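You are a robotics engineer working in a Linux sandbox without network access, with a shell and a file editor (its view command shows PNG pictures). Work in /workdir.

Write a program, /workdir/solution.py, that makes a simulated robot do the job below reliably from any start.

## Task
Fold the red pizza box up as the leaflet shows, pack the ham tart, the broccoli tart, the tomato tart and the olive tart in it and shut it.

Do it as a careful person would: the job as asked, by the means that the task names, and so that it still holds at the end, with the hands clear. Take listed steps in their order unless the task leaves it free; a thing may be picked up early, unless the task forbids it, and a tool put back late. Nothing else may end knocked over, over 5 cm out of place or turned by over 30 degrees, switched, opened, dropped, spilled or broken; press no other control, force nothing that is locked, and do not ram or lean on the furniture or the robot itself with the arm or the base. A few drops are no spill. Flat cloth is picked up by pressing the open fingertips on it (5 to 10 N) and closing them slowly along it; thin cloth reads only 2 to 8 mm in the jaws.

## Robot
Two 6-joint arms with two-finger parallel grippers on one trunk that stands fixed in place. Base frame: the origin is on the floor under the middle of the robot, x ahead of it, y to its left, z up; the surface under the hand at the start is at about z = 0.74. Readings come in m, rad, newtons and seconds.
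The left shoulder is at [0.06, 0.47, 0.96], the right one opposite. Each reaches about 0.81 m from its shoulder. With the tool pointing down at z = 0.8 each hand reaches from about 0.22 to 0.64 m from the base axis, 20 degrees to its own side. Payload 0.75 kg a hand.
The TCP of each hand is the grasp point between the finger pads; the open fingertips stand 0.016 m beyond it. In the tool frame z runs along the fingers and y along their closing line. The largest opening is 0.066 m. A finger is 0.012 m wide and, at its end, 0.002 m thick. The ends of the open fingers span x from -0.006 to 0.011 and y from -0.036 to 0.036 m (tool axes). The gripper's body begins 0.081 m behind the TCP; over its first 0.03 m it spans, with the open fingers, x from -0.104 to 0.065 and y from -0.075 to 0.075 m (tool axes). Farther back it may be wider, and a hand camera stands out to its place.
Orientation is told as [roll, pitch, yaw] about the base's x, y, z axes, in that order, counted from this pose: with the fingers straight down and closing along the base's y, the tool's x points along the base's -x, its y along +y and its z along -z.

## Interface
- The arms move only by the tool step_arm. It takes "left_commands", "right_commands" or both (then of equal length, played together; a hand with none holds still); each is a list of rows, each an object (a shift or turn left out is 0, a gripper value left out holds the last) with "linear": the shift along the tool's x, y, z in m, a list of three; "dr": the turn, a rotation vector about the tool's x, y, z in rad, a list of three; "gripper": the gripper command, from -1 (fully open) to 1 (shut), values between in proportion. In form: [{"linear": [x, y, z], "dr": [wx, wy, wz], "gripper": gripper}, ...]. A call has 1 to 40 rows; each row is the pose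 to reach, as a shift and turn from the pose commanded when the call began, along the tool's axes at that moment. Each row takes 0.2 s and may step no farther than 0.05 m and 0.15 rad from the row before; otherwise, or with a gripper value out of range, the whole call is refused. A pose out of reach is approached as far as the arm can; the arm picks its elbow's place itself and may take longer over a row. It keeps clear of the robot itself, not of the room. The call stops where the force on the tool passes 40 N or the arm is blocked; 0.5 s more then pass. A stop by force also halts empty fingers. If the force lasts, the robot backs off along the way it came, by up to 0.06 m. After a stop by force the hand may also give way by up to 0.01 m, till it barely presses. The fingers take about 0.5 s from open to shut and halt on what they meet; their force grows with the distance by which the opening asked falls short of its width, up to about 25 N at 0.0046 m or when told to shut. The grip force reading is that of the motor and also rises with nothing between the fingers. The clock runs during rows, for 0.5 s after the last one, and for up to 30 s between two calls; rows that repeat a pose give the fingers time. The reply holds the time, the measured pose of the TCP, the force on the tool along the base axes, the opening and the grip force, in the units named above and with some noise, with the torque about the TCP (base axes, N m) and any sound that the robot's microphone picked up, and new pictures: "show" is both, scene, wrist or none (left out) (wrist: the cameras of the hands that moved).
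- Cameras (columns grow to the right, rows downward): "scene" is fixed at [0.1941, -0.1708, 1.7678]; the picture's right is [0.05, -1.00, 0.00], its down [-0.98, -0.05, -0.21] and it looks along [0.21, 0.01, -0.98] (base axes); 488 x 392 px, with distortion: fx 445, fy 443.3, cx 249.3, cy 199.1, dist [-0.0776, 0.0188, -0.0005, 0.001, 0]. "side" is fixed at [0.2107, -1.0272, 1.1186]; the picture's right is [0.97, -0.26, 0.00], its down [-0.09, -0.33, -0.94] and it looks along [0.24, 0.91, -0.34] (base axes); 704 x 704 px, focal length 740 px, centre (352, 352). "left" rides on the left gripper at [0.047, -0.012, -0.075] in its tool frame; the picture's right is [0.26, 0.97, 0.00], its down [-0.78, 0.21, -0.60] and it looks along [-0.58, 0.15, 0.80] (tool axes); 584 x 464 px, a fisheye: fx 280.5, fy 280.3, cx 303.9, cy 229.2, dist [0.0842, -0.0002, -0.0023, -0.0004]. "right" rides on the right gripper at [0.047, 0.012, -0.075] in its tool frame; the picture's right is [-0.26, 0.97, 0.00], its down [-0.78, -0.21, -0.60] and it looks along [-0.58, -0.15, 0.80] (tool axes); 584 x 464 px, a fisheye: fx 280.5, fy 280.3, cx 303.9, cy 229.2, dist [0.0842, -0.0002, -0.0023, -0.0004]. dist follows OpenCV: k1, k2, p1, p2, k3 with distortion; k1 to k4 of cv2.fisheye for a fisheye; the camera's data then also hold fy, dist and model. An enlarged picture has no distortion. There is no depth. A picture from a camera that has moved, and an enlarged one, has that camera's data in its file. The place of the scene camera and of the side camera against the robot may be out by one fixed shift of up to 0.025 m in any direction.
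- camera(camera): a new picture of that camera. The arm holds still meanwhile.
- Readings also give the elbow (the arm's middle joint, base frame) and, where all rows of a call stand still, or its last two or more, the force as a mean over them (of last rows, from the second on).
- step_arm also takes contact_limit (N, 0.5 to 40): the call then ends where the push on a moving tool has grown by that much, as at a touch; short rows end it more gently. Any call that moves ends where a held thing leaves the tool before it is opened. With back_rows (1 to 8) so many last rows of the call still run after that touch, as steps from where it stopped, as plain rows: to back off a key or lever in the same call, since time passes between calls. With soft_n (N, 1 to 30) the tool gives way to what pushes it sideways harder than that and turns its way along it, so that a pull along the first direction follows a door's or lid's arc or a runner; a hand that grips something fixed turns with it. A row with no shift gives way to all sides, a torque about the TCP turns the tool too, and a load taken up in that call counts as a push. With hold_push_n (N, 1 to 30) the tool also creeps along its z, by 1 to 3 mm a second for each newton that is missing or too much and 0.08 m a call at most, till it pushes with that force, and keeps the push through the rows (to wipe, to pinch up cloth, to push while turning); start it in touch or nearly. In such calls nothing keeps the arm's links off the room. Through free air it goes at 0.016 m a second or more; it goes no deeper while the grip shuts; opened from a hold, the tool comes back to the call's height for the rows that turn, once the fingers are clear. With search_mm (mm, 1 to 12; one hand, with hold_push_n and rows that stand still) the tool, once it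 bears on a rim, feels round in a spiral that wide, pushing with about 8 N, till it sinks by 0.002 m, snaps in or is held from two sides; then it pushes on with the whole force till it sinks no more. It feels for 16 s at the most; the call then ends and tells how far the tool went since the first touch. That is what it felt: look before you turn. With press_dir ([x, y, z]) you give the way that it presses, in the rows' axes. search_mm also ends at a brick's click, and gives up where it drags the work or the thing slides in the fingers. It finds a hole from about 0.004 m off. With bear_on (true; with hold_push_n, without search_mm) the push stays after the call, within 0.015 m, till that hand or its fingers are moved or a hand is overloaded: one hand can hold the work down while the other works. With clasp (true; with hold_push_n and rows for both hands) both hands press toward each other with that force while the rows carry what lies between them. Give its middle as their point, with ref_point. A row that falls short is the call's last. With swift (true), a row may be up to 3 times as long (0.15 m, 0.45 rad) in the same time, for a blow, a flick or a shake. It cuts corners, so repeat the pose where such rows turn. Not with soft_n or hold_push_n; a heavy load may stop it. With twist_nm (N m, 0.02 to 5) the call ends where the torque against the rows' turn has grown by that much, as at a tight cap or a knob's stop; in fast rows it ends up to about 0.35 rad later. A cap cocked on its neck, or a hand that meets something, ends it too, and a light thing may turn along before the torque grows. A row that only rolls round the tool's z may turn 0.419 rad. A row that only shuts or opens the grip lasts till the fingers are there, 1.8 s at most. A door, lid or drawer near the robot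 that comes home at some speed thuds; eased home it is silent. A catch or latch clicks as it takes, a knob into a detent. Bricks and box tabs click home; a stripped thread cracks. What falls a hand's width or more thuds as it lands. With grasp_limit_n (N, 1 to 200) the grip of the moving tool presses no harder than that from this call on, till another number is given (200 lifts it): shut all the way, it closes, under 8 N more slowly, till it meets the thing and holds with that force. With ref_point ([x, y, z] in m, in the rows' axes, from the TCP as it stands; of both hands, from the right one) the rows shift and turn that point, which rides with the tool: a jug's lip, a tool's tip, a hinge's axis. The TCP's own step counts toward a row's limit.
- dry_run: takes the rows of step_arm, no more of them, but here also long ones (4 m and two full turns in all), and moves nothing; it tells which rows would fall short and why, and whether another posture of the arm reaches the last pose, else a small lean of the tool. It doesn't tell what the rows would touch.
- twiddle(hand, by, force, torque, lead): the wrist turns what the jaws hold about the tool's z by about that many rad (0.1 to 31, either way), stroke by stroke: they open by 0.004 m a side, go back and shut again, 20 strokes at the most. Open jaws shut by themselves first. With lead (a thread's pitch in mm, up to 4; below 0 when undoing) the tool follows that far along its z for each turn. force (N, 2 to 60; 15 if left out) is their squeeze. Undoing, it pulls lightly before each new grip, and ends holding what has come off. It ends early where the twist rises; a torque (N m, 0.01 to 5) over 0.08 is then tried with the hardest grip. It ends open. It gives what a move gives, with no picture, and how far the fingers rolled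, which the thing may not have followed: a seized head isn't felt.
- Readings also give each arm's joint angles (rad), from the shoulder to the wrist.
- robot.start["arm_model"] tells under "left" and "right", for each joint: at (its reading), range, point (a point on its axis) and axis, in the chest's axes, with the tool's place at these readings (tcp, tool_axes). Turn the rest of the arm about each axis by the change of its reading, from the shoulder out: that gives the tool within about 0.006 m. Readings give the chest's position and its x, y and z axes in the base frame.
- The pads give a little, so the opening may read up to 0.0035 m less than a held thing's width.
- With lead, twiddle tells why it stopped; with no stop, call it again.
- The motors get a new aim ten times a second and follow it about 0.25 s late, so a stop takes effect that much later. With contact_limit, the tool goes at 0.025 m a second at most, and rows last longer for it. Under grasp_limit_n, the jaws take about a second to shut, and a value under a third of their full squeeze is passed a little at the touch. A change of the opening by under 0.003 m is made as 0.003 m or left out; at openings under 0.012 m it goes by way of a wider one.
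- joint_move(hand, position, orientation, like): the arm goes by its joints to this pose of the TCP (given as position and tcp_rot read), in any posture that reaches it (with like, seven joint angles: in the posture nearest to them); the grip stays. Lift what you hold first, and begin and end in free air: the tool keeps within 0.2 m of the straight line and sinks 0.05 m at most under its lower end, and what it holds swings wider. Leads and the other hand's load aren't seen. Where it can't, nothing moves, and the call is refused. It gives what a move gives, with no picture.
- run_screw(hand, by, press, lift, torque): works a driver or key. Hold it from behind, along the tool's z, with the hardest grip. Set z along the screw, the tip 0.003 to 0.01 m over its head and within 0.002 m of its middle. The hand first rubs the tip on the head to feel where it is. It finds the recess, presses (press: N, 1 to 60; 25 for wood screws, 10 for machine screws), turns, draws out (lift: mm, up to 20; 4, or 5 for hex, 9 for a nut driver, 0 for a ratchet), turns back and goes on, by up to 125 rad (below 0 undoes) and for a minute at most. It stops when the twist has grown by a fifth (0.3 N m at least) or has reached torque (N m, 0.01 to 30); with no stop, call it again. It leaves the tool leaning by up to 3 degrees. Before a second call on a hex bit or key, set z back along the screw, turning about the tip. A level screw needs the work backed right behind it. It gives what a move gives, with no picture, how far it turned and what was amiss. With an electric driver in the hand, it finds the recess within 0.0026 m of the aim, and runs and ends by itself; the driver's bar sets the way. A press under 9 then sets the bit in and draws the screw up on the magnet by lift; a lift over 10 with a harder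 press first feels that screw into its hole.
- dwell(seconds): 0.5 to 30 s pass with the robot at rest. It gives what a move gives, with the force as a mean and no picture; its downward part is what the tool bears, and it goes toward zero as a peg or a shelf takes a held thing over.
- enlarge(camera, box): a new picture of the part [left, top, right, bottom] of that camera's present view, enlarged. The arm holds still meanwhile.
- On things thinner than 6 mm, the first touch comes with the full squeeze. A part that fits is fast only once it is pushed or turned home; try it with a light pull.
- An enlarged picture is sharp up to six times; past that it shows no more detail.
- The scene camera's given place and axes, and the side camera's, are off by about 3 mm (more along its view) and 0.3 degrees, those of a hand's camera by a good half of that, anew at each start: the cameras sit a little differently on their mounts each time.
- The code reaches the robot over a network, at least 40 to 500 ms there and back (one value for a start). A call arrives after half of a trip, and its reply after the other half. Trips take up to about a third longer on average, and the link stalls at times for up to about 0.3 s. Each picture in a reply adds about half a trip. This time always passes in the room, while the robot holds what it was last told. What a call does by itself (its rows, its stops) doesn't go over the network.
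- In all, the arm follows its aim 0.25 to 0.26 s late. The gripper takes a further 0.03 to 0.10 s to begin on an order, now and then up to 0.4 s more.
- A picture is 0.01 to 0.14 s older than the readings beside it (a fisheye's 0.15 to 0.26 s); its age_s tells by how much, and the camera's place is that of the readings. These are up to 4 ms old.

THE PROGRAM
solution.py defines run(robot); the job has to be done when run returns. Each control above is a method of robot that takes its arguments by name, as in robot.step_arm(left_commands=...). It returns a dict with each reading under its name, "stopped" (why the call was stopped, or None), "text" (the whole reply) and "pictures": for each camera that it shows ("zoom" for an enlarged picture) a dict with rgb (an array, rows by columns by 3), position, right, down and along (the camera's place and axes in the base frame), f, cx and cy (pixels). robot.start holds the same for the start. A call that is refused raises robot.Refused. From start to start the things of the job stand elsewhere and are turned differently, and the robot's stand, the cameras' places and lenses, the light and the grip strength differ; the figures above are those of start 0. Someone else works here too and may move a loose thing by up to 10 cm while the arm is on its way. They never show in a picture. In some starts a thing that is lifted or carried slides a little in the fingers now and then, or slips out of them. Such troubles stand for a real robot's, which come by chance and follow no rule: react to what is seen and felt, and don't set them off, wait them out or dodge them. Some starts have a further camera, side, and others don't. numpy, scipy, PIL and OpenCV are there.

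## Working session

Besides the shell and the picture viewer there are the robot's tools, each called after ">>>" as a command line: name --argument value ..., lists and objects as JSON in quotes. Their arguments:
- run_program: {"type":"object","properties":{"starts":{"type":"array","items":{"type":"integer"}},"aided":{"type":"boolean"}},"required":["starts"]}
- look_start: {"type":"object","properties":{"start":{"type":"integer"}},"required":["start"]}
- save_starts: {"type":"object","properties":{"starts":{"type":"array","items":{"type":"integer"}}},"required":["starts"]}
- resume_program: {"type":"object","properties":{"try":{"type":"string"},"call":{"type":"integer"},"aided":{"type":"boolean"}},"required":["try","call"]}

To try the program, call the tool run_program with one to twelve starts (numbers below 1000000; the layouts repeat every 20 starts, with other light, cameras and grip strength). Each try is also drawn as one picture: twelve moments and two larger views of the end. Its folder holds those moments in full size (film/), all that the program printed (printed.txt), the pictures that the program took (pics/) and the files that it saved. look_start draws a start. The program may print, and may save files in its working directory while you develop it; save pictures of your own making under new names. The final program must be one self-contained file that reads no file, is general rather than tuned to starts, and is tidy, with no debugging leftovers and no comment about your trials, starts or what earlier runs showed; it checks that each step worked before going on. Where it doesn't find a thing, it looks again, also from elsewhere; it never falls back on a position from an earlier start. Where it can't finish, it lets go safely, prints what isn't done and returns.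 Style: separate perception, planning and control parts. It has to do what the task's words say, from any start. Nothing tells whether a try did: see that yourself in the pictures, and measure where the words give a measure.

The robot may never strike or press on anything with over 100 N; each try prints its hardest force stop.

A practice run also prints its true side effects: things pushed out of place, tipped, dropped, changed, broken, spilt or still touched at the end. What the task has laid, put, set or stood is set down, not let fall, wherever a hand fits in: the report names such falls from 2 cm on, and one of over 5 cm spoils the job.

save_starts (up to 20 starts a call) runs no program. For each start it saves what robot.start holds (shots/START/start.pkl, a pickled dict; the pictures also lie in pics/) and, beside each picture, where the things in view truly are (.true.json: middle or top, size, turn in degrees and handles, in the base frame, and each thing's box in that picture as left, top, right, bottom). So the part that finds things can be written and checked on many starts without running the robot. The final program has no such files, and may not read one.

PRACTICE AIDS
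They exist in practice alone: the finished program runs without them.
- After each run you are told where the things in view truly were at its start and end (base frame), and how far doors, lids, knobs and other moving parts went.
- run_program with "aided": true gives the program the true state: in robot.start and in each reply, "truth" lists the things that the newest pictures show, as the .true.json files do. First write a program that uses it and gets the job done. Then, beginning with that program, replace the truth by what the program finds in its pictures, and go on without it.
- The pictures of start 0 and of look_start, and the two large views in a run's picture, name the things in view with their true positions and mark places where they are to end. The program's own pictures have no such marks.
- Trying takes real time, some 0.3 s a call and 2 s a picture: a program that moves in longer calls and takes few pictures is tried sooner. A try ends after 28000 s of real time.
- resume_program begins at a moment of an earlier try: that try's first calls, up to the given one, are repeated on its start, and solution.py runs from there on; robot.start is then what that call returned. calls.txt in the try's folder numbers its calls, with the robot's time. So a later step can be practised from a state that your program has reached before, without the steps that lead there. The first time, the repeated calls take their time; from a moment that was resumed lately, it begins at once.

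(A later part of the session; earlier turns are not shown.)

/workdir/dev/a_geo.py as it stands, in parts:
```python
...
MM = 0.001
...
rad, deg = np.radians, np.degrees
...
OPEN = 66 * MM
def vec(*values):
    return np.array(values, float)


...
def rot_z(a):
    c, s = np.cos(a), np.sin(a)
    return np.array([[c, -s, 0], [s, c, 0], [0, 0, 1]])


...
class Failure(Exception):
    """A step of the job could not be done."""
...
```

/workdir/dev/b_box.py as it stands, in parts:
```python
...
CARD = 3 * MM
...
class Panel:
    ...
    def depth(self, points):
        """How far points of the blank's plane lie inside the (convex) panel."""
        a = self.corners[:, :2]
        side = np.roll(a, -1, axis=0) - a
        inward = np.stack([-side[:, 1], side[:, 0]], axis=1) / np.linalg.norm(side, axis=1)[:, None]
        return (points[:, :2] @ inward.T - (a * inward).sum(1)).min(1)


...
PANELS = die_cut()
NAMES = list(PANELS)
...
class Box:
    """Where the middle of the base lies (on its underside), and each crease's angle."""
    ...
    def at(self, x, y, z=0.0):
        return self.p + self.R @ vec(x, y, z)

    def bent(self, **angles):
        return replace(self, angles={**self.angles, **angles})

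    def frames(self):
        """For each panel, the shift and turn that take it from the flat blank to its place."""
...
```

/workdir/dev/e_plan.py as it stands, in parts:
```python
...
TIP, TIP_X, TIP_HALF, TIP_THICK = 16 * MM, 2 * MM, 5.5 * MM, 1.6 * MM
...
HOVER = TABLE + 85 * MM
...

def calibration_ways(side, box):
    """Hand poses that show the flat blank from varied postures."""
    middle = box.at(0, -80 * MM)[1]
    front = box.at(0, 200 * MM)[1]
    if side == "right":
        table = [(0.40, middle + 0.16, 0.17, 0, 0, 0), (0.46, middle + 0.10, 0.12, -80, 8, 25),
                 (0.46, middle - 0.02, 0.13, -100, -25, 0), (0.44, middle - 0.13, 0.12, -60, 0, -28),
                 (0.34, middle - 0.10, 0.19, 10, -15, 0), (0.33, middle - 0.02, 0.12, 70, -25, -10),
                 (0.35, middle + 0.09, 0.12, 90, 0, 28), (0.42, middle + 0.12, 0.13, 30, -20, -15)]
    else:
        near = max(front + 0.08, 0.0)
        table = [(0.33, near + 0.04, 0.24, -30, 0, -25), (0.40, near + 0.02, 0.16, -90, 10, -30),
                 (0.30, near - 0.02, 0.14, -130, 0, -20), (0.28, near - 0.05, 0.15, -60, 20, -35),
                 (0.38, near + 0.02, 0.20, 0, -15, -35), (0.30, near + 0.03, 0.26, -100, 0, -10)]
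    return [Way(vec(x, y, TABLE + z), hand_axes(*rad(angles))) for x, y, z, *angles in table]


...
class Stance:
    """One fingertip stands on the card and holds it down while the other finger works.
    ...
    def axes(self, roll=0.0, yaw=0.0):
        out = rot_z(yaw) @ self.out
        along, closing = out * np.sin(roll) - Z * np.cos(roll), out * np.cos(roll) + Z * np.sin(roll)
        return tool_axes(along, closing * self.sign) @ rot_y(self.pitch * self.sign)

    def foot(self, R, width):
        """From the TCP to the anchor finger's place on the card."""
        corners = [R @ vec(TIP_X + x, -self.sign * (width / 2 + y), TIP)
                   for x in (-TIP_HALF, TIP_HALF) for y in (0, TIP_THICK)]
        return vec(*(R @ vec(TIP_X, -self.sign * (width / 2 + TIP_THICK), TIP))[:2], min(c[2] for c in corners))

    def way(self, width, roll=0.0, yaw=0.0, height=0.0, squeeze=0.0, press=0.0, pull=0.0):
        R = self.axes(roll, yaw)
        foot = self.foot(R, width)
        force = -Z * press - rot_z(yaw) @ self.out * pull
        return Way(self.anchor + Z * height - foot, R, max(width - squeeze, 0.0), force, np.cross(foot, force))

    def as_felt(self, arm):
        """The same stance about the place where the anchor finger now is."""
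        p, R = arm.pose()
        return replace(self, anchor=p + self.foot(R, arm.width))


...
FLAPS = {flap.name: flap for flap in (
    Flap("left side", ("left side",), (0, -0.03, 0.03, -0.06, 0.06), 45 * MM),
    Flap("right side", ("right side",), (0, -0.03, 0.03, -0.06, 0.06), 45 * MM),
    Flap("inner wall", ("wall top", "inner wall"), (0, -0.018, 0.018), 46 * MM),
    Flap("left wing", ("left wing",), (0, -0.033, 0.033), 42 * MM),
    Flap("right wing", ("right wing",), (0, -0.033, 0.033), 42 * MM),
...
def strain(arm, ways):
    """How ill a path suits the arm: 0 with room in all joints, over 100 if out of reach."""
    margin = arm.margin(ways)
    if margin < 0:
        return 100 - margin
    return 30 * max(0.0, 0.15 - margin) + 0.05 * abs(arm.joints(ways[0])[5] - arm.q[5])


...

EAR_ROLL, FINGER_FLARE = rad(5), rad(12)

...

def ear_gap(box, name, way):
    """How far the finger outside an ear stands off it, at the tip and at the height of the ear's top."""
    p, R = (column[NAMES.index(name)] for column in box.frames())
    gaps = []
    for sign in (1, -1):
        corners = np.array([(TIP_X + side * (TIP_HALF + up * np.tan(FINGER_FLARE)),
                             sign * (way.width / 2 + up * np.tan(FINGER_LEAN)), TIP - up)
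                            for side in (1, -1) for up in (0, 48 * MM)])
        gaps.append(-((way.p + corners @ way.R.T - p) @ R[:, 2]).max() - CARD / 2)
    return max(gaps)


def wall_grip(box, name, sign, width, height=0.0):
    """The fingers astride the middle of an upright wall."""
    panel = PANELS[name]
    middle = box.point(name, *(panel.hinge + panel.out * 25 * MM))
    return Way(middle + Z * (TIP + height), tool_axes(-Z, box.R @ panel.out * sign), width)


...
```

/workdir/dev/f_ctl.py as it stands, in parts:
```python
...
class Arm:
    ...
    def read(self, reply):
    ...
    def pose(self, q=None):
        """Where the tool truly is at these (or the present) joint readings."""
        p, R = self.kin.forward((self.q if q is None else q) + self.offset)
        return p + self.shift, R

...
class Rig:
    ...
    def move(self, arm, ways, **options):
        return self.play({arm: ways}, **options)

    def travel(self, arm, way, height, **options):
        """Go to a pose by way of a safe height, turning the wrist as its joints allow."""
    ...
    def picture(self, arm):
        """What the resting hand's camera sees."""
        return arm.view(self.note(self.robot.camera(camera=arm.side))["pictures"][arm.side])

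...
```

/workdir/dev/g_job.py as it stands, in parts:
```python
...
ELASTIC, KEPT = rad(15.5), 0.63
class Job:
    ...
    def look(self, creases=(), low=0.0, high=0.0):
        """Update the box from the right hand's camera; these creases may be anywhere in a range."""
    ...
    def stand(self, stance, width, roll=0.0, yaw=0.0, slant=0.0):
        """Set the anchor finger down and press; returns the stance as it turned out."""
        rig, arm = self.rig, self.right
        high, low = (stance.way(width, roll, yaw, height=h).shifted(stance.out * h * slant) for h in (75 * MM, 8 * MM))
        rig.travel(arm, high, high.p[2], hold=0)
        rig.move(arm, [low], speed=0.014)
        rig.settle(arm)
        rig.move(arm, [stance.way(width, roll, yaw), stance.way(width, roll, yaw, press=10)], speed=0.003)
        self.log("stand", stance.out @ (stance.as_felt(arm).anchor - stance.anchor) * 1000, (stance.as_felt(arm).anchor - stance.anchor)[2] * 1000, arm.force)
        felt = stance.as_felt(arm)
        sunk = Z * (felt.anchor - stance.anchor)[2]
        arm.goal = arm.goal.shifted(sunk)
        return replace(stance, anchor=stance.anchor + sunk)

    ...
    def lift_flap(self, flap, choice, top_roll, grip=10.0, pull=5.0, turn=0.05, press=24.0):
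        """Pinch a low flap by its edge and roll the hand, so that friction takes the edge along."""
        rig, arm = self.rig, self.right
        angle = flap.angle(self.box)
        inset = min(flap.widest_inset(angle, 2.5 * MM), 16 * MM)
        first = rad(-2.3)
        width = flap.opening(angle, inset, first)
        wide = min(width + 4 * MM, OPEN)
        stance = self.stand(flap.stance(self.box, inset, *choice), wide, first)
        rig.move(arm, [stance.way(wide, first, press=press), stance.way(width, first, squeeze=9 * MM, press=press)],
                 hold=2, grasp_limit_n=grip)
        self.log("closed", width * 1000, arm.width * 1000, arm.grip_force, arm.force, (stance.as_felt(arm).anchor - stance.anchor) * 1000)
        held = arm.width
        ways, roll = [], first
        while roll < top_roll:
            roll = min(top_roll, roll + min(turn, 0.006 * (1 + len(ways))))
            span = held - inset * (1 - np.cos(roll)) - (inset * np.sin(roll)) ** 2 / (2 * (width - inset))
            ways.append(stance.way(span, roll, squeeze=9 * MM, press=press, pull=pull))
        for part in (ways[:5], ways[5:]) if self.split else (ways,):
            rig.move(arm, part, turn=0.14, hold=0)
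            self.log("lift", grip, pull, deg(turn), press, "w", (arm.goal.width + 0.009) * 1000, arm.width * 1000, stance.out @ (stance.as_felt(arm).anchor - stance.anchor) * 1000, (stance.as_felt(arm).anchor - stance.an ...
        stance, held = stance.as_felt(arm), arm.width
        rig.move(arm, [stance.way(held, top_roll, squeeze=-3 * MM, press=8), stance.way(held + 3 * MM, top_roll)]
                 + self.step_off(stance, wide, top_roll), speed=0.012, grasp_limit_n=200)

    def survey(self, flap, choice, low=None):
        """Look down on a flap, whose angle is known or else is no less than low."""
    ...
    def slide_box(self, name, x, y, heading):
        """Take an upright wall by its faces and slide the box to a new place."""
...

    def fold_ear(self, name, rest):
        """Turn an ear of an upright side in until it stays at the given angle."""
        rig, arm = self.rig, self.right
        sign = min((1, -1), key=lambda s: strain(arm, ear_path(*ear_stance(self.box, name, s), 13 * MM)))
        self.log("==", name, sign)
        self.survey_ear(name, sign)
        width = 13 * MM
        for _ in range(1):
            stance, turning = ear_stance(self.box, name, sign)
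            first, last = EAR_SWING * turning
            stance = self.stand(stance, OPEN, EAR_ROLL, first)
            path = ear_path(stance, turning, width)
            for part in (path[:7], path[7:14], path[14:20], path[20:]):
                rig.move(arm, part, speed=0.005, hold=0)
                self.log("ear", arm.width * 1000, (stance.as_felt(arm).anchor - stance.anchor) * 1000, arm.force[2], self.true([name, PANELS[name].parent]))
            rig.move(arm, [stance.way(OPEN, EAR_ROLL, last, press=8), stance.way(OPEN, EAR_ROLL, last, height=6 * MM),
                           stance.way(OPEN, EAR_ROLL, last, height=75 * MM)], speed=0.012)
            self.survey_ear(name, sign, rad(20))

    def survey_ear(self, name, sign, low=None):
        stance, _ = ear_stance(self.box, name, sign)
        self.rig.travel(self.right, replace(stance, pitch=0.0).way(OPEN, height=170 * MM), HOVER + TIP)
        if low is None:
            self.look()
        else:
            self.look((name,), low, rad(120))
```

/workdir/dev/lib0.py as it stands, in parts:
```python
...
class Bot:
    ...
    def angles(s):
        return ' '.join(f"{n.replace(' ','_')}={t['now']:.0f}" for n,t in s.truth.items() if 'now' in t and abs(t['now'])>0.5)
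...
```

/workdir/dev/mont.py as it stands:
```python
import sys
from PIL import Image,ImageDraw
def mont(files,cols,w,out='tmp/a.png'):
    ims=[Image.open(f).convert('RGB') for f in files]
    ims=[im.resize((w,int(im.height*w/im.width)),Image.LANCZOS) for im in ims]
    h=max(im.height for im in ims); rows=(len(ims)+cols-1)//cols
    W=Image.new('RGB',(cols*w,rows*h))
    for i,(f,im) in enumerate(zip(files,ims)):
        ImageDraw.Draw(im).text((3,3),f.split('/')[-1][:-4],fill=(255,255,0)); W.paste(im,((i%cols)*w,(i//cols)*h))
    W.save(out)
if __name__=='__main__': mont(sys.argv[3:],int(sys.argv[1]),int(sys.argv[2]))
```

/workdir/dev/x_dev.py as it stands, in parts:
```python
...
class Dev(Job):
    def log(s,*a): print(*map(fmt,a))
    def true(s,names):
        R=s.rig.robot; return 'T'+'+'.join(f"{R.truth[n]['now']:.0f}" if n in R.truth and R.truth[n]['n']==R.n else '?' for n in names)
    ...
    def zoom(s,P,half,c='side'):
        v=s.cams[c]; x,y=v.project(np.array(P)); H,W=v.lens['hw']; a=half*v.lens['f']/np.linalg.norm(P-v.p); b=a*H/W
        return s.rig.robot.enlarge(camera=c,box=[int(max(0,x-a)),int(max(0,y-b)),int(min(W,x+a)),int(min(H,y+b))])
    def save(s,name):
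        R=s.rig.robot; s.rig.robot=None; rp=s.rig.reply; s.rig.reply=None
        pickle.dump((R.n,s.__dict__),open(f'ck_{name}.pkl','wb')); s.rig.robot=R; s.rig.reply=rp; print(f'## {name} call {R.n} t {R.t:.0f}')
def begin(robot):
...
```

```bash
cd /workdir; python3 - <<'E'
p='dev/e_plan.py'; s=open(p).read()
a=s.index('EAR_ROLL, FINGER_FLARE'); b=s.index('def ear_gap')
s=s[:a]+'''EAR_ROLL, FINGER_FLARE, EAR_RADIUS = rad(5), rad(12), 42 * MM


def ear_sweep(box, name, sign, peak):
    """Plan a pinch that sweeps an ear of an upright side round toward the anchor finger.

    The anchor stands on the floor where the ear is to get to: at the peak angle,
    or as far round as the opening allows. The working fingertip circles the crease.
    Returns the stance, the angle to be reached and the hand's (opening, yaw) on the way.
    """
    panel, angle = PANELS[name], box.angles[name]
    turning = np.cross(panel.out, -X * np.sign(panel.hinge[0]))[2]
    crease = box.at(PANELS[panel.parent].hinge[0], panel.hinge[1], CARD)
    peak = min(peak, angle + rad(105))
    bearing = peak + rad(2)

    def ray(a):
        return box.R @ rot_z(turning * a) @ panel.out

    anchor, out = crease + ray(bearing) * EAR_RADIUS, ray(bearing - np.pi / 2)
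    stance = Stance(anchor - out * TIP_THICK, out, sign, turning * FINGER_FLARE * (peak < rad(125)))
    steps = []
    for gap in rad(np.arange(4, 150, 3)):
        longest = EAR_RADIUS * np.cos(gap) + np.sqrt(OPEN ** 2 - (EAR_RADIUS * np.sin(gap)) ** 2)
        span = crease + ray(bearing - gap) * min(EAR_RADIUS, longest) - anchor
        width, yaw = np.linalg.norm(span), np.arctan2(np.cross(out, span)[2], out @ span)
        steps.insert(0, (width, yaw))
        if ear_gap(box, name, stance.way(width, EAR_ROLL, yaw)) > 3 * MM:
            break
    return stance, peak, steps


'''+s[b:]
s=s.replace('''        return vec(*(R @ vec(TIP_X, -self.sign * (width / 2 + TIP_THICK), TIP))[:2], min(c[2] for c in corners))''','''        return vec(*(R @ vec(TIP_X, -self.sign * (width / 2 + TIP_THICK), TIP))[:2], min(c[2] for c in corners))''')
open(p,'w').write(s)
p='dev/g_job.py'; s=open(p).read()
a=s.index('    def fold_ear')
s=s[:a]+'''    def fold_ear(self, name, rest):
        """Turn an ear of an upright side in until it stays at the given angle."""
        rig, arm = self.rig, self.right
        peak = rest / KEPT + ELASTIC

        def cost(sign):
            stance, _, steps = ear_sweep(self.box, name, sign, peak)
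            return strain(arm, [stance.way(width, EAR_ROLL, yaw) for width, yaw in steps])

        sign = min((1, -1), key=cost)
        self.log("==", name, sign)
        self.survey_ear(name, sign)
        for _ in range(3):
            angle = self.box.angles[name]
            if angle > rest - rad(8):
                return
            stance, reached, steps = ear_sweep(self.box, name, sign, peak)
            stance = self.stand(stance, steps[0][0], EAR_ROLL, steps[0][1])
            path = [stance.way(width, EAR_ROLL, yaw, squeeze=2 * MM, press=24) for width, yaw in steps]
            for part in np.array_split(path, 3):
                rig.move(arm, list(part), speed=0.005, hold=0)
                self.log("ear", deg(reached), arm.goal.width * 1000, arm.width * 1000, (stance.as_felt(arm).anchor - stance.anchor) * 1000, arm.force[2], self.true([name, PANELS[name].parent]))
            back = steps[::-1][:1 + int((reached - KEPT * (reached - ELASTIC)) / rad(3)) + 4]
            rig.move(arm, [stance.way(width, EAR_ROLL, yaw, press=12) for width, yaw in back[2::3]]
                     + [stance.way(back[-1][0], EAR_ROLL, back[-1][1], height=h) for h in (6 * MM, 75 * MM)], speed=0.012)
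            self.survey_ear(name, sign, angle - rad(4))

    def survey_ear(self, name, sign, low=None):
        panel = PANELS[name]
        spot = self.box.at(0.6 * PANELS[panel.parent].hinge[0], panel.hinge[1] * 0.6, CARD)
        self.rig.travel(self.right, Stance(spot, self.box.R @ panel.out, sign).way(OPEN, height=170 * MM), HOVER + TIP)
        if low is None:
            self.look()
        else:
            self.look((name,), low, rad(120))


'''
open(p,'w').write(s)
E
cat > tmp/r2.py <<'E'
exec(open('/workdir/tmp/L.py').read())
for n in ('left front ear','right back ear'):
  for th in (0,55,75):
    b=Box(vec(0,0,0),0.).bent(**{'left side':rad(83),'right side':rad(83),n:rad(th)}); t=time.time()
    s,pk,st=ear_sweep(b,n,1,rad(152))
    print(n,th,round(deg(pk)),len(st),s.anchor*1000,(s.anchor+rot_z(st[0][1])@s.out*(st[0][0]+.0016))*1000,-s.axes(0,st[0][1])[:,2]*10,deg(st[0][1]),deg(st[-1][1]),st[-1][0])
E
python3 tmp/r2.py
cat > dev/e14.py <<'E'
def run(robot):
    j=begin(robot); j.split=False; j.cheat=1
    j.box=j.box.bent(**{'right side':rad(83)})
    j.survey(FLAPS['left side'],(0,-1,0.))
    j.slide_box('left side',.40,j.limit[1]-.216,0.); j.save('rs')
    j.fold_ear('left front ear',rad(86))
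E
./mk e14.py runs/032_start0/ck_rs.pkl
```

```text
left front ear 0 105 44 [46.8 74.5  3. ] [101.3 114.5   3. ] [ 1.2 -1.7  9.8] -70.73655916208598 -1.9999999999999858 0.0029315577230100806
left front ear 55 152 42 [69.5 49.8  3. ] [ 73.7 117.3   3. ] [-0. -0. 10.] -67.5455102025296 -2.000000000000038 0.0029315577230100845
left front ear 75 152 32 [69.5 49.8  3. ] [ 52.3 112.    3. ] [-0. -0. 10.] -48.50000000000001 -2.000000000000038 0.0029315577230100845
right back ear 0 105 44 [-46.8 -74.5   3. ] [-101.3 -114.5    3. ] [-1.2  1.7  9.8] -70.73655916208598 -1.9999999999999858 0.0029315577230100806
right back ear 55 152 42 [-69.5 -49.8   3. ] [ -73.7 -117.3    3. ] [-0. -0. 10.] -67.5455102025296 -2.000000000000038 0.0029315577230100845
right back ear 75 152 32 [-69.5 -49.8   3. ] [ -52.3 -112.     3. ] [-0. -0. 10.] -48.50000000000001 -2.000000000000038 0.0029315577230100845
```

>>> resume_program --try "032_start0" --call 162 --aided true

```text
start 0: the program ran to its end; ended at 480 s after 49 calls; force stops 0; side effects: none; picture: runs/033_start0/film.png
truly, at the start (base frame, m): red pizza box middle [0.376, -0.22, 0.741], turned -171.0 degrees; ham tart middle [0.365, 0.156, 0.758], turned 80.0 degrees; red pizza box inside top [0.376, -0.221, 0.743], turned -171.0 degrees; broccoli tart middle [0.377, 0.021, 0.759], turned 151.0 degrees; tomato tart middle [0.457, 0.164, 0.759], turned 106.0 degrees; olive tart middle [0.536, -0.019, 0.756], turned -139.0 degrees; red pizza box front wall middle [0.358, -0.103, 0.741], turned to -0.0 degrees (shut 90.0, open 0.0); red pizza box wall top middle [0.354, -0.073, 0.741], turned to -0.0 degrees (shut 90.0, open 0.0); red pizza box right front ear middle [0.247, -0.121, 0.741], turned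 to -0.0 degrees (shut 90.0, open 0.0); red pizza box inner wall middle [0.349, -0.044, 0.741], turned to -0.0 degrees (shut 90.0, open 0.0); red pizza box right side middle [0.264, -0.237, 0.741], turned to 0.0 degrees (shut 90.0, open 0.0); serving slate middle [0.46, 0.085, 0.744], turned -90.0 degrees; red pizza box left front ear middle [0.47, -0.087, 0.741], turned to -0.0 degrees (shut 90.0, open 0.0); red pizza box left side middle [0.488, -0.203, 0.741], turned to 0.0 degrees (shut 90.0, open 0.0); red pizza box back wall middle [0.394, -0.337, 0.741], turned to -0.0 degrees (shut 90.0, open 0.0); red pizza box right back ear middle [0.282, -0.353, 0.741], turned to 0.0 degrees (shut 90.0, open 0.0)
truly, at the end (base frame, m): red pizza box middle [0.395, -0.273, 0.742], turned -164.0 degrees; ham tart middle [0.365, 0.156, 0.758], turned 80.0 degrees; red pizza box inside top [0.395, -0.275, 0.743], turned -164.0 degrees; broccoli tart middle [0.377, 0.021, 0.759], turned 151.0 degrees; tomato tart middle [0.457, 0.164, 0.759], turned 106.0 degrees; olive tart middle [0.538, -0.019, 0.756], turned -136.0 degrees; red pizza box left front ear middle [0.436, -0.164, 0.777], turned to 79.5 degrees (shut 90.0, open 0.0); red pizza box left side middle [0.487, -0.247, 0.766], turned to 69.0 degrees (shut 90.0, open 0.0); red pizza box front wall middle [0.363, -0.159, 0.742], turned to 0.0 degrees (shut 90.0, open 0.0); red pizza box wall top middle [0.355, -0.13, 0.742], turned to 0.1 degrees (shut 90.0, open 0.0); red pizza box inner wall middle [0.347, -0.102, 0.742], turned to -0.1 degrees (shut 90.0, open 0.0); red pizza box right front ear middle [0.273, -0.185, 0.767], turned to -6.6 degrees (shut 90.0, open 0.0); red pizza box right side middle [0.308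, -0.297, 0.768], turned to 82.3 degrees (shut 90.0, open 0.0); red pizza box left back ear middle [0.521, -0.36, 0.766], turned to -4.0 degrees (shut 90.0, open 0.0); serving slate middle [0.46, 0.085, 0.744], turned -90.0 degrees; red pizza box back wall middle [0.427, -0.387, 0.741], turned to -0.0 degrees (shut 90.0, open 0.0)
truly, parts that move: red pizza box front wall turns from 90 (shut) to 0 (open) degrees: -0 at the start, -0 to 2.9 on the way, 0 at the end; red pizza box wall top turns from 90 (shut) to 0 (open) degrees: -0 at the start, -0 to 0.2 on the way, 0.1 at the end; red pizza box right front ear turns from 90 (shut) to 0 (open) degrees: -0 at the start, -19.7 to 0.2 on the way, -6.6 at the end; red pizza box inner wall turns from 90 (shut) to 0 (open) degrees: -0 at the start, -0.1 to -0 on the way, -0.1 at the end; red pizza box right side turns from 90 (shut) to 0 (open) degrees: 0 at the start, 0 to 146.1 on the way, 82.3 at the end; red pizza box left front ear turns from 90 (shut) to 0 (open) degrees: -0 at the start, -16.5 to 142.8 on the way, 79.5 at the end; red pizza box left side turns from 90 (shut) to 0 (open) degrees: 0 at the start, 0 to 144.4 on the way, 69 at the end; red pizza box back wall turns from 90 (shut) to 0 (open) degrees: -0 at the start, -2.5 to 0.2 on the way, -0 at the end
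  saw#164 n104 0.75 [ 450.2 -223. ] z0.8 h3.4  
held 2.0 24.7
## rs call 173 t 390
== left front ear 1
  saw#175 n149 0.62 [ 400.4 -240. ] z1.3 h0.5  
stand 1.2 -0.3 [-1.6  0.5  9.5]
ear 105.0 56.4 57.8 [-1.4 -0.3  0.2] 23.9 T0+70
ear 105.0 30.8 31.2 [-0.  -1.   0.1] 21.2 T55+64
ear 105.0 0.9 8.0 [ 0.6 -0.7  0.1] 19.2 T113+56
  saw#187 n118 0.46 [ 389.9 -255.3] z1.0 h6.1 59 T58
stand -0.8 0.7 [-3.2 -3.1 11.5]
ear 152.0 54.7 54.6 [-0.1  1.  -0.1] 17.3 T82+63
ear 152.0 28.8 30.4 [-2.   2.5 -0.3] 17.3 T115+61
ear 152.0 0.9 10.0 [-1.9  4.2 -0.3] 20.5 T143+62
  saw#199 n99 0.47 [ 393.9 -265.8] z0.9 h13.2 75 T78
stand 0.3 0.7 [5.2 2.8 9.2]
ear 152.0 46.2 45.8 [-1.2  1.3 -0.2] 16.3 T93+68
ear 152.0 24.7 24.2 [-3.1  2.5  0. ] 19.4 T119+68
ear 152.0 0.9 6.8 [-1.6  3.  -0. ] 20.3 T140+70
  saw#211 n144 0.61 [ 400.2 -269.5] z1.1 h16.2 76 T80
```

```bash
cd /workdir
cat > dev/e15.py <<'E'
def run(robot):
    j=begin(robot); rig,arm=j.rig,j.right; name='left front ear'
    j.survey_ear(name,1)
    stance,reached,steps=ear_sweep(j.box,name,1,rad(152))
    stance=j.stand(stance,steps[0][0],EAR_ROLL,steps[0][1])
    path=[stance.way(w,EAR_ROLL,y,squeeze=2*MM,press=24) for w,y in steps]
    P=j.box.at(.07,.09,.035)
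    for part in (path[:1],path[1:8],path[8:15],path[15:29]):
        rig.move(arm,list(part),speed=.005,hold=0); j.log(j.true([name,'left side']))
        j.zoom(P,.075); rig.picture(arm)
E
./mk e15.py runs/033_start0/ck_rs.pkl
```

```text
(no output)
```

>>> resume_program --try "033_start0" --call 173 --aided true

```text
start 0: the program ran to its end; ended at 421 s after 20 calls; force stops 0; side effects: quiche box is still touched; quiche box left front ear is still touched; quiche box left side is still touched; picture: runs/034_start0/film.png
truly, at the start (base frame, m): red pizza box middle [0.376, -0.22, 0.741], turned -171.0 degrees; ham tart middle [0.365, 0.156, 0.758], turned 80.0 degrees; red pizza box inside top [0.376, -0.221, 0.743], turned -171.0 degrees; broccoli tart middle [0.377, 0.021, 0.759], turned 151.0 degrees; tomato tart middle [0.457, 0.164, 0.759], turned 106.0 degrees; olive tart middle [0.536, -0.019, 0.756], turned -139.0 degrees; red pizza box front wall middle [0.358, -0.103, 0.741], turned to -0.0 degrees (shut 90.0, open 0.0); red pizza box wall top middle [0.354, -0.073, 0.741], turned to -0.0 degrees (shut 90.0, open 0.0); red pizza box right front ear middle [0.247, -0.121, 0.741], turned to -0.0 degrees (shut 90.0, open 0.0); red pizza box inner wall middle [0.349, -0.044, 0.741], turned to -0.0 degrees (shut 90.0, open 0.0); red pizza box right side middle [0.264, -0.237, 0.741], turned to 0.0 degrees (shut 90.0, open 0.0); serving slate middle [0.46, 0.085, 0.744], turned -90.0 degrees; red pizza box left front ear middle [0.47, -0.087, 0.741], turned to -0.0 degrees (shut 90.0, open 0.0); red pizza box left side middle [0.488, -0.203, 0.741], turned to 0.0 degrees (shut 90.0, open 0.0); red pizza box back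 wall middle [0.394, -0.337, 0.741], turned to -0.0 degrees (shut 90.0, open 0.0); red pizza box right back ear middle [0.282, -0.353, 0.741], turned to 0.0 degrees (shut 90.0, open 0.0)
truly, at the end (base frame, m): red pizza box middle [0.379, -0.253, 0.742], turned -175.0 degrees; ham tart middle [0.365, 0.156, 0.758], turned 80.0 degrees; red pizza box inside top [0.379, -0.254, 0.743], turned -175.0 degrees; broccoli tart middle [0.377, 0.021, 0.759], turned 151.0 degrees; tomato tart middle [0.457, 0.164, 0.759], turned 106.0 degrees; olive tart middle [0.538, -0.019, 0.756], turned -136.0 degrees; red pizza box left front ear middle [0.442, -0.144, 0.775], turned to 60.0 degrees (shut 90.0, open 0.0); red pizza box front wall middle [0.37, -0.135, 0.742], turned to 0.4 degrees (shut 90.0, open 0.0); red pizza box left side middle [0.474, -0.245, 0.767], turned to 70.1 degrees (shut 90.0, open 0.0); red pizza box wall top middle [0.367, -0.105, 0.742], turned to 0.1 degrees (shut 90.0, open 0.0); red pizza box inner wall middle [0.365, -0.075, 0.742], turned to -0.0 degrees (shut 90.0, open 0.0); red pizza box right front ear middle [0.277, -0.143, 0.767], turned to -6.6 degrees (shut 90.0, open 0.0); red pizza box right side middle [0.289, -0.26, 0.768], turned to 82.5 degrees (shut 90.0, open 0.0); red pizza box left back ear middle [0.486, -0.362, 0.766], turned to -4.1 degrees (shut 90.0, open 0.0); red pizza box back wall middle [0.388, -0.37, 0.742], turned to -0.0 degrees (shut 90.0, open 0.0); serving slate middle [0.46, 0.085, 0.744], turned -90.0 degrees
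truly, parts that move: red pizza box front wall turns from 90 (shut) to 0 (open) degrees: -0 at the start, -0 to 0.5 on the way, 0.4 at the end; red pizza box wall top turns from 90 (shut) to 0 (open) degrees: -0 at the start, -0 to 0.1 on the way, 0.1 at the end; red pizza box right front ear turns from 90 (shut) to 0 (open) degrees: -0 at the start, -6.6 to -0 on the way, -6.6 at the end; red pizza box inner wall turns from 90 (shut) to 0 (open) degrees: -0 at the start, -0 to -0 on the way, -0 at the end; red pizza box right side turns from 90 (shut) to 0 (open) degrees: 0 at the start, 0 to 82.9 on the way, 82.5 at the end; red pizza box left front ear turns from 90 (shut) to 0 (open) degrees: -0 at the start, -4.3 to 60 on the way, 60 at the end; red pizza box left side turns from 90 (shut) to 0 (open) degrees: 0 at the start, 0 to 89.1 on the way, 70.1 at the end; red pizza box back wall turns from 90 (shut) to 0 (open) degrees: -0 at the start, -0 to -0 on the way, -0 at the end
  saw#175 n150 0.62 [ 401.1 -240. ] z1.4 h0.6  
stand -0.4 -0.3 [-6.4 -2.9  7.2]
T-4+66
T-4+66
T2+78
T60+70
```

```bash
cd /workdir; R=$(ls -d runs/*|tail -1); python3 dev/mont.py 4 480 $(ls $R/pics/*zoom*.png|tail -4) $(ls $R/pics/*right.png|tail -4)
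```

```text
(no output)
```

View /workdir/tmp/a.png

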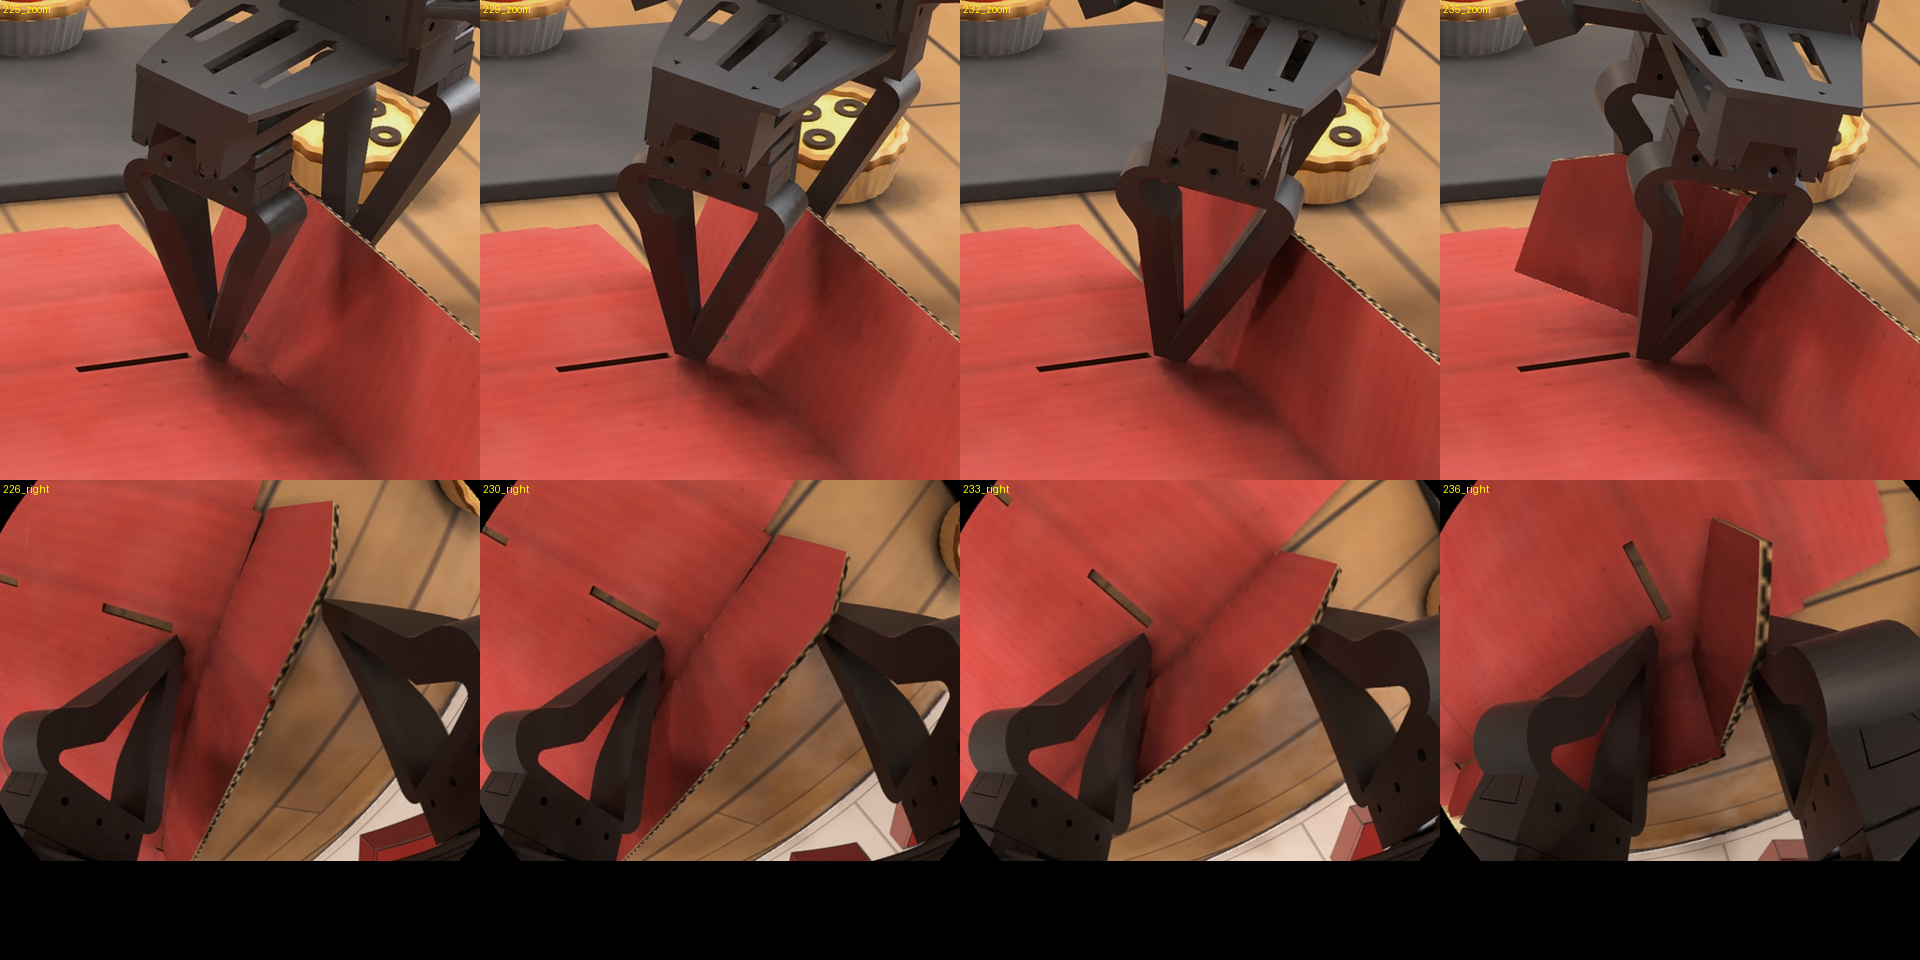

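```bash
cd /workdir
python3 - <<'E'
p='dev/e_plan.py'; s=open(p).read()
a=s.index('EAR_ROLL, FINGER_FLARE'); b=s.index('def wall_grip')
s=s[:a]+'''EAR_ROLL, EAR_RADIUS = rad(5), 44 * MM


def ear_sweep(box, name, sign, peak):
    """Plan a pinch that sweeps an ear of an upright side round toward the anchor finger.

    The anchor stands on the floor where the ear is to get to: at the peak angle,
    or as far round as the opening allows. The working fingertip circles the crease.
    Returns the stance, the angle to be reached and the hand's (opening, yaw) on the way.
    """
    panel, angle = PANELS[name], box.angles[name]
    turning = np.cross(panel.out, -X * np.sign(panel.hinge[0]))[2]
    crease = box.at(PANELS[panel.parent].hinge[0], panel.hinge[1], CARD)

    def ray(a):
        return box.R @ rot_z(turning * a) @ panel.out

    for reached in np.arange(min(peak, angle + rad(100)), angle, -rad(4)):
        bearing = reached + rad(2)
        anchor, out = crease + ray(bearing) * EAR_RADIUS, ray(bearing - np.pi / 2)
        pitch = np.interp(reached, rad((100, 140)), rad((10, -12)))
        stance, steps = Stance(anchor - out * TIP_THICK, out, sign, turning * pitch), []
        for gap in rad(np.arange(4, 150, 3)):
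            longest = EAR_RADIUS * np.cos(gap) + np.sqrt(OPEN ** 2 - (EAR_RADIUS * np.sin(gap)) ** 2)
            span = crease + ray(bearing - gap) * min(EAR_RADIUS, longest) - anchor
            width, yaw = np.linalg.norm(span), np.arctan2(np.cross(out, span)[2], out @ span)
            steps.insert(0, (width, yaw))
            if bearing - gap < angle and clearance(box, (name,), stance.way(width, EAR_ROLL, yaw)) > 4 * MM:
                return stance, reached, steps
    raise Failure(f"there is no room for the fingers at the {name}")


'''+s[b:]
s=s.replace('''def calibration_ways''','''def finger_points(width):
    """Points along the edges and faces of both fingers, in the tool's axes."""
    tip = np.array([(-5.5, 0, 0), (0, 0, 0), (5.5, 0, 0), (5.5, 2, 0), (0, 2, 0), (-5.5, 2, 0)]) * MM
    root = np.array([(-20, 8.6, -70), (0, 8.6, -70), (20, 8.6, -70), (30, 30, -70), (0, 36, -70), (-30, 30, -70)]) * MM
    t = np.linspace(0, 1, 20)[:, None, None]
    finger = (tip + (root - tip) * t).reshape(-1, 3) + vec(TIP_X, width / 2, TIP)
    return np.concatenate([finger, finger * (1, -1, 1)])


def clearance(box, names, way):
    """How near the fingers pass to these panels as they come straight down to a pose."""
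    points = way.p + finger_points(way.width) @ way.R.T
    points = (points + np.arange(0, 60, 3)[:, None, None] * MM * Z).reshape(-1, 3)
    nearest = np.inf
    for name, p, R in zip(NAMES, *box.frames()):
        if name in names:
            flat = (points - p) @ R
            beside, off = np.maximum(-PANELS[name].depth(flat), 0), np.maximum(np.abs(flat[:, 2]) - CARD / 2, 0)
            nearest = min(nearest, np.hypot(beside, off).min())
    return nearest


def calibration_ways''')
open(p,'w').write(s)
E
cat > tmp/r2.py <<'E'
exec(open('/workdir/tmp/L.py').read())
for n in ('left front ear','right back ear'):
  for th in (-6,50,60,70):
    b=Box(vec(0,0,0),0.).bent(**{'left side':rad(83),'right side':rad(83),n:rad(th)}); t=time.time()
    s,pk,st=ear_sweep(b,n,1,rad(148))
    print(n,th,round(deg(pk)),len(st),s.anchor*1000,(s.anchor+rot_z(st[0][1])@s.out*(st[0][0]+.0016))*1000,np.array([clearance(b,(PANELS[n].parent,),s.way(w,EAR_ROLL,y)) for w,y in st[::6]])*1000,round(time.time()-t,1))
E
python3 tmp/r2.py
```

```text
left front ear -6 94 43 [42.9 82.1  3. ] [104. 111.   3.] [18.4 22.7 28.7 26.7 24.8 19.1 13.8  9.5] 0.0
left front ear 50 148 47 [65.9 49.4  3. ] [ 84.8 114.3   3. ] [13.9 13.9 11.8  7.3  4.6  2.3  0.5  0. ] 0.0
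left front ear 60 148 40 [65.9 49.4  3. ] [ 72.8 116.6   3. ] [14.  10.9  6.8  4.2  2.   0.3  0. ] 0.0
left front ear 70 148 33 [65.9 49.4  3. ] [ 55.4 116.2   3. ] [9.9 6.3 3.8 1.6 0.1 0. ] 0.0
right back ear -6 94 43 [-42.9 -82.1   3. ] [-104. -111.    3.] [18.4 22.7 28.7 26.7 24.8 19.1 13.8  9.5] 0.0
right back ear 50 148 47 [-65.9 -49.4   3. ] [ -84.8 -114.3    3. ] [13.9 13.9 11.8  7.3  4.6  2.3  0.5  0. ] 0.0
right back ear 60 148 40 [-65.9 -49.4   3. ] [ -72.8 -116.6    3. ] [14.  10.9  6.8  4.2  2.   0.3  0. ] 0.0
right back ear 70 148 33 [-65.9 -49.4   3. ] [ -55.4 -116.2    3. ] [9.9 6.3 3.8 1.6 0.1 0. ] 0.0
```

```bash
cd /workdir; python3 - <<'E'
p='dev/g_job.py'; s=open(p).read()
s=s.replace('''            for part in np.array_split(path, 3):
                rig.move(arm, list(part), speed=0.005, hold=0)
                self.log("ear", deg(reached), arm.goal.width * 1000, arm.width * 1000, (stance.as_felt(arm).anchor - stance.anchor) * 1000, arm.force[2], self.true([name, PANELS[name].parent]))
''','''            marks = [self.true([name, PANELS[name].parent])]
            for part in np.array_split(path, 3):
                rig.move(arm, list(part), speed=0.005, hold=0)
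                marks.append(self.true([name, PANELS[name].parent]))
            self.log("ear", deg(reached), arm.width * 1000, (stance.as_felt(arm).anchor - stance.anchor) * 1000, arm.force[2], *marks)
''')
s=s.replace('''        self.log("stand", stance.out @ (stance.as_felt(arm).anchor - stance.anchor) * 1000, (stance.as_felt(arm).anchor - stance.anchor)[2] * 1000, arm.force)
''','')
s=s.replace('''        self.log("closed", width * 1000, arm.width * 1000, arm.grip_force, arm.force, (stance.as_felt(arm).anchor - stance.anchor) * 1000)
''','')
s=s.replace('''        for part in (ways[:5], ways[5:]) if self.split else (ways,):
            rig.move(arm, part, turn=0.14, hold=0)
            self.log("lift", grip, pull, deg(turn), press, "w", (arm.goal.width + 0.009) * 1000, arm.width * 1000, stance.out @ (stance.as_felt(arm).anchor - stance.anchor) * 1000, (stance.as_felt(arm).anchor - stance.anchor)[2] * 1000, arm.force, self.true(flap.creases))
''','''        rig.move(arm, ways, turn=0.14, hold=0)
        self.log("lift w", width * 1000, held * 1000, arm.width * 1000, self.true(flap.creases))
''')
open(p,'w').write(s)
E
cat > dev/e14.py <<'E'
def run(robot):
    j=begin(robot); j.cheat=1
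    for n in ('left front ear','right front ear','left back ear','right back ear'):
        j.fold_ear(n,rad(83)); j.save(n.replace(' ','_'))
        if abs(j.box.heading)>rad(8): j.slide_box('left side',.40,j.limit[1]-.216,0.)
E
./mk e14.py runs/033_start0/ck_rs.pkl
```

```text
(no output)
```

>>> resume_program --try "033_start0" --call 173 --aided true

```text
start 0: the program ran to its end; ended at 719 s after 136 calls; force stops 0; side effects: none; picture: runs/035_start0/film.png
truly, at the start (base frame, m): red pizza box middle [0.376, -0.22, 0.741], turned -171.0 degrees; ham tart middle [0.365, 0.156, 0.758], turned 80.0 degrees; red pizza box inside top [0.376, -0.221, 0.743], turned -171.0 degrees; broccoli tart middle [0.377, 0.021, 0.759], turned 151.0 degrees; tomato tart middle [0.457, 0.164, 0.759], turned 106.0 degrees; olive tart middle [0.536, -0.019, 0.756], turned -139.0 degrees; red pizza box front wall middle [0.358, -0.103, 0.741], turned to -0.0 degrees (shut 90.0, open 0.0); red pizza box wall top middle [0.354, -0.073, 0.741], turned to -0.0 degrees (shut 90.0, open 0.0); red pizza box right front ear middle [0.247, -0.121, 0.741], turned to -0.0 degrees (shut 90.0, open 0.0); red pizza box inner wall middle [0.349, -0.044, 0.741], turned to -0.0 degrees (shut 90.0, open 0.0); red pizza box right side middle [0.264, -0.237, 0.741], turned to 0.0 degrees (shut 90.0, open 0.0); serving slate middle [0.46, 0.085, 0.744], turned -90.0 degrees; red pizza box left front ear middle [0.47, -0.087, 0.741], turned to -0.0 degrees (shut 90.0, open 0.0); red pizza box left side middle [0.488, -0.203, 0.741], turned to 0.0 degrees (shut 90.0, open 0.0); red pizza box back wall middle [0.394, -0.337, 0.741], turned to -0.0 degrees (shut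 90.0, open 0.0); red pizza box right back ear middle [0.282, -0.353, 0.741], turned to 0.0 degrees (shut 90.0, open 0.0)
truly, at the end (base frame, m): red pizza box middle [0.394, -0.251, 0.741], turned 180.0 degrees; ham tart middle [0.365, 0.156, 0.758], turned 80.0 degrees; red pizza box inside top [0.394, -0.253, 0.743], turned 180.0 degrees; broccoli tart middle [0.377, 0.021, 0.759], turned 151.0 degrees; tomato tart middle [0.457, 0.164, 0.759], turned 106.0 degrees; olive tart middle [0.538, -0.019, 0.756], turned -136.0 degrees; red pizza box right back ear middle [0.328, -0.351, 0.773], turned to 66.4 degrees (shut 90.0, open 0.0); red pizza box right side middle [0.303, -0.251, 0.768], turned to 78.4 degrees (shut 90.0, open 0.0); red pizza box left back ear middle [0.457, -0.347, 0.772], turned to 76.8 degrees (shut 90.0, open 0.0); red pizza box back wall middle [0.394, -0.37, 0.742], turned to 0.0 degrees (shut 90.0, open 0.0); red pizza box left side middle [0.485, -0.252, 0.768], turned to 80.4 degrees (shut 90.0, open 0.0); red pizza box right front ear middle [0.331, -0.157, 0.773], turned to 78.2 degrees (shut 90.0, open 0.0); red pizza box right lid wing middle [0.29, -0.486, 0.742], turned to 0.0 degrees (shut 90.0, open 0.0); red pizza box lid middle [0.393, -0.483, 0.742], turned to -0.0 degrees (shut 90.0, open 0.0); red pizza box left front ear middle [0.461, -0.15, 0.772], turned to 61.6 degrees (shut 90.0, open 0.0); serving slate middle [0.46, 0.085, 0.744], turned -90.0 degrees
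truly, parts that move: red pizza box front wall turns from 90 (shut) to 0 (open) degrees: -0 at the start, -0 to 0.7 on the way, 0.1 at the end; red pizza box wall top turns from 90 (shut) to 0 (open) degrees: -0 at the start, -0 to -0 on the way, 0 at the end; red pizza box right front ear turns from 90 (shut) to 0 (open) degrees: -0 at the start, -6.6 to 143.1 on the way, 78.2 at the end; red pizza box inner wall turns from 90 (shut) to 0 (open) degrees: -0 at the start, -0 to -0 on the way, 0 at the end; red pizza box right side turns from 90 (shut) to 0 (open) degrees: 0 at the start, 0 to 93.3 on the way, 78.4 at the end; red pizza box left front ear turns from 90 (shut) to 0 (open) degrees: -0 at the start, -4.3 to 106.5 on the way, 61.6 at the end; red pizza box left side turns from 90 (shut) to 0 (open) degrees: 0 at the start, 0 to 94 on the way, 80.4 at the end; red pizza box back wall turns from 90 (shut) to 0 (open) degrees: -0 at the start, -0 to 0.1 on the way, 0 at the end
ut of reach, approached as far as the arm can: row 6 (row 6: joint 6 at its end (1 is at the shoulder); short by 0.003 m and 0.052 rad)']
   !! 205 ['right hand out of reach, approached as far as the arm can: row 2 (row 2: joint 6 at its end (1 is at the shoulder); short by 0.003 m and 0.035 rad)']
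ear 147.2 26.4 [-2.   6.5  0.4] 13.8 T61+80 T76+80 T91+80 T106+79
  saw#209 n164 0.66 [ 391.1 -241.2] z0.2 h1.5 63 T62
## left_front_ear call 209 t 469
== right front ear 1
  saw#211 n247 0.74 [ 392.3 -240.9] z0.4 h1.3  
ear 100.0 3.0 [ 2.5 -1.6  0.1] 16.9 T-4+82 T19+93 T66+92 T104+90
  saw#221 n257 0.83 [ 392.5 -244.1] z0.4 h1.2 2 T53
   CHEAT
ear 147.2 2.0 [ 1.3  3.5 -0.1] 13.3 T53+83 T73+82 T108+81 T143+80
  saw#230 n260 0.78 [ 388.9 -249.7] z0.3 h1.0 88 T74
   CHEAT
ear 147.2 2.0 [2.3 2.6 0.1] 13.6 T74+80 T95+80 T117+80 T143+80
  saw#242 n261 0.72 [ 384.6 -254.1] z0.2 h0.5 98 T79
   CHEAT
## right_front_ear call 242 t 554
== left back ear -1
  saw#244 n163 0.73 [ 383.9 -254.5] z1.3 h0.7  
ear 100.0 2.4 [ 0.3  0.9 -0.1] 19.5 T-4+79 T14+89 T62+89 T102+89
  saw#254 n181 0.76 [ 384.7 -252.3] z1.1 h0.7 53 T52
ear 147.2 3.2 [-2.4 -6.9  0.2] 25.7 T52+84 T69+83 T105+81 T138+81
  saw#265 n182 0.77 [ 388.9 -246.6] z1.3 h0.4 73 T72
ear 147.2 2.2 [-3.4 -4.3 -0.1] 25.9 T72+81 T94+80 T117+80 T141+80
  saw#275 n183 0.78 [ 392.2 -242.8] z0.8 h0.1 78 T77
## left_back_ear call 275 t 636
== right back ear 1
  saw#277 n174 0.66 [ 392.6 -243.1] z0.9 h0.0  
ear 100.0 2.4 [-0.8 -1.5 -0.4] 27.6 T-4+77 T16+89 T59+89 T102+89
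  saw#286 n188 0.66 [ 395.2 -241.8] z0.8 h-0.3 53 T51
   !! 294 ['right hand out of reach, approached as far as the arm can: row 13 (row 13: joint 6 at its end (1 is at the shoulder); short by 0.002 m and 0.052 rad)']
   !! 295 ['right hand out of reach, approached as far as the arm can: row 4 (row 4: joint 6 at its end (1 is at the shoulder); short by 0.001 m and 0.052 rad)']
ear 147.2 23.2 [ 0.6 -4.9 -0.3] 27.3 T51+83 T70+83 T102+80 T115+80
  saw#299 n195 0.70 [ 397.3 -244.3] z1.2 h-0.0 67 T65
   !! 304 ['right hand out of reach, approached as far as the arm can: row 7 (row 7: joint 6 at its end (1 is at the shoulder); short by 0.002 m and 0.052 rad)']
   !! 305 ['right hand out of reach, approached as far as the arm can: row 4 (row 4: joint 6 at its end (1 is at the shoulder); short by 0.002 m and 0.052 rad)']
ear 147.2 19.2 [ 2.1 -5.  -0.1] 22.4 T65+79 T83+79 T98+79 T120+79
  saw#309 n191 0.69 [ 399.3 -248.5] z0.8 h0.1 68 T66
## right_back_ear call 309 t 718
```

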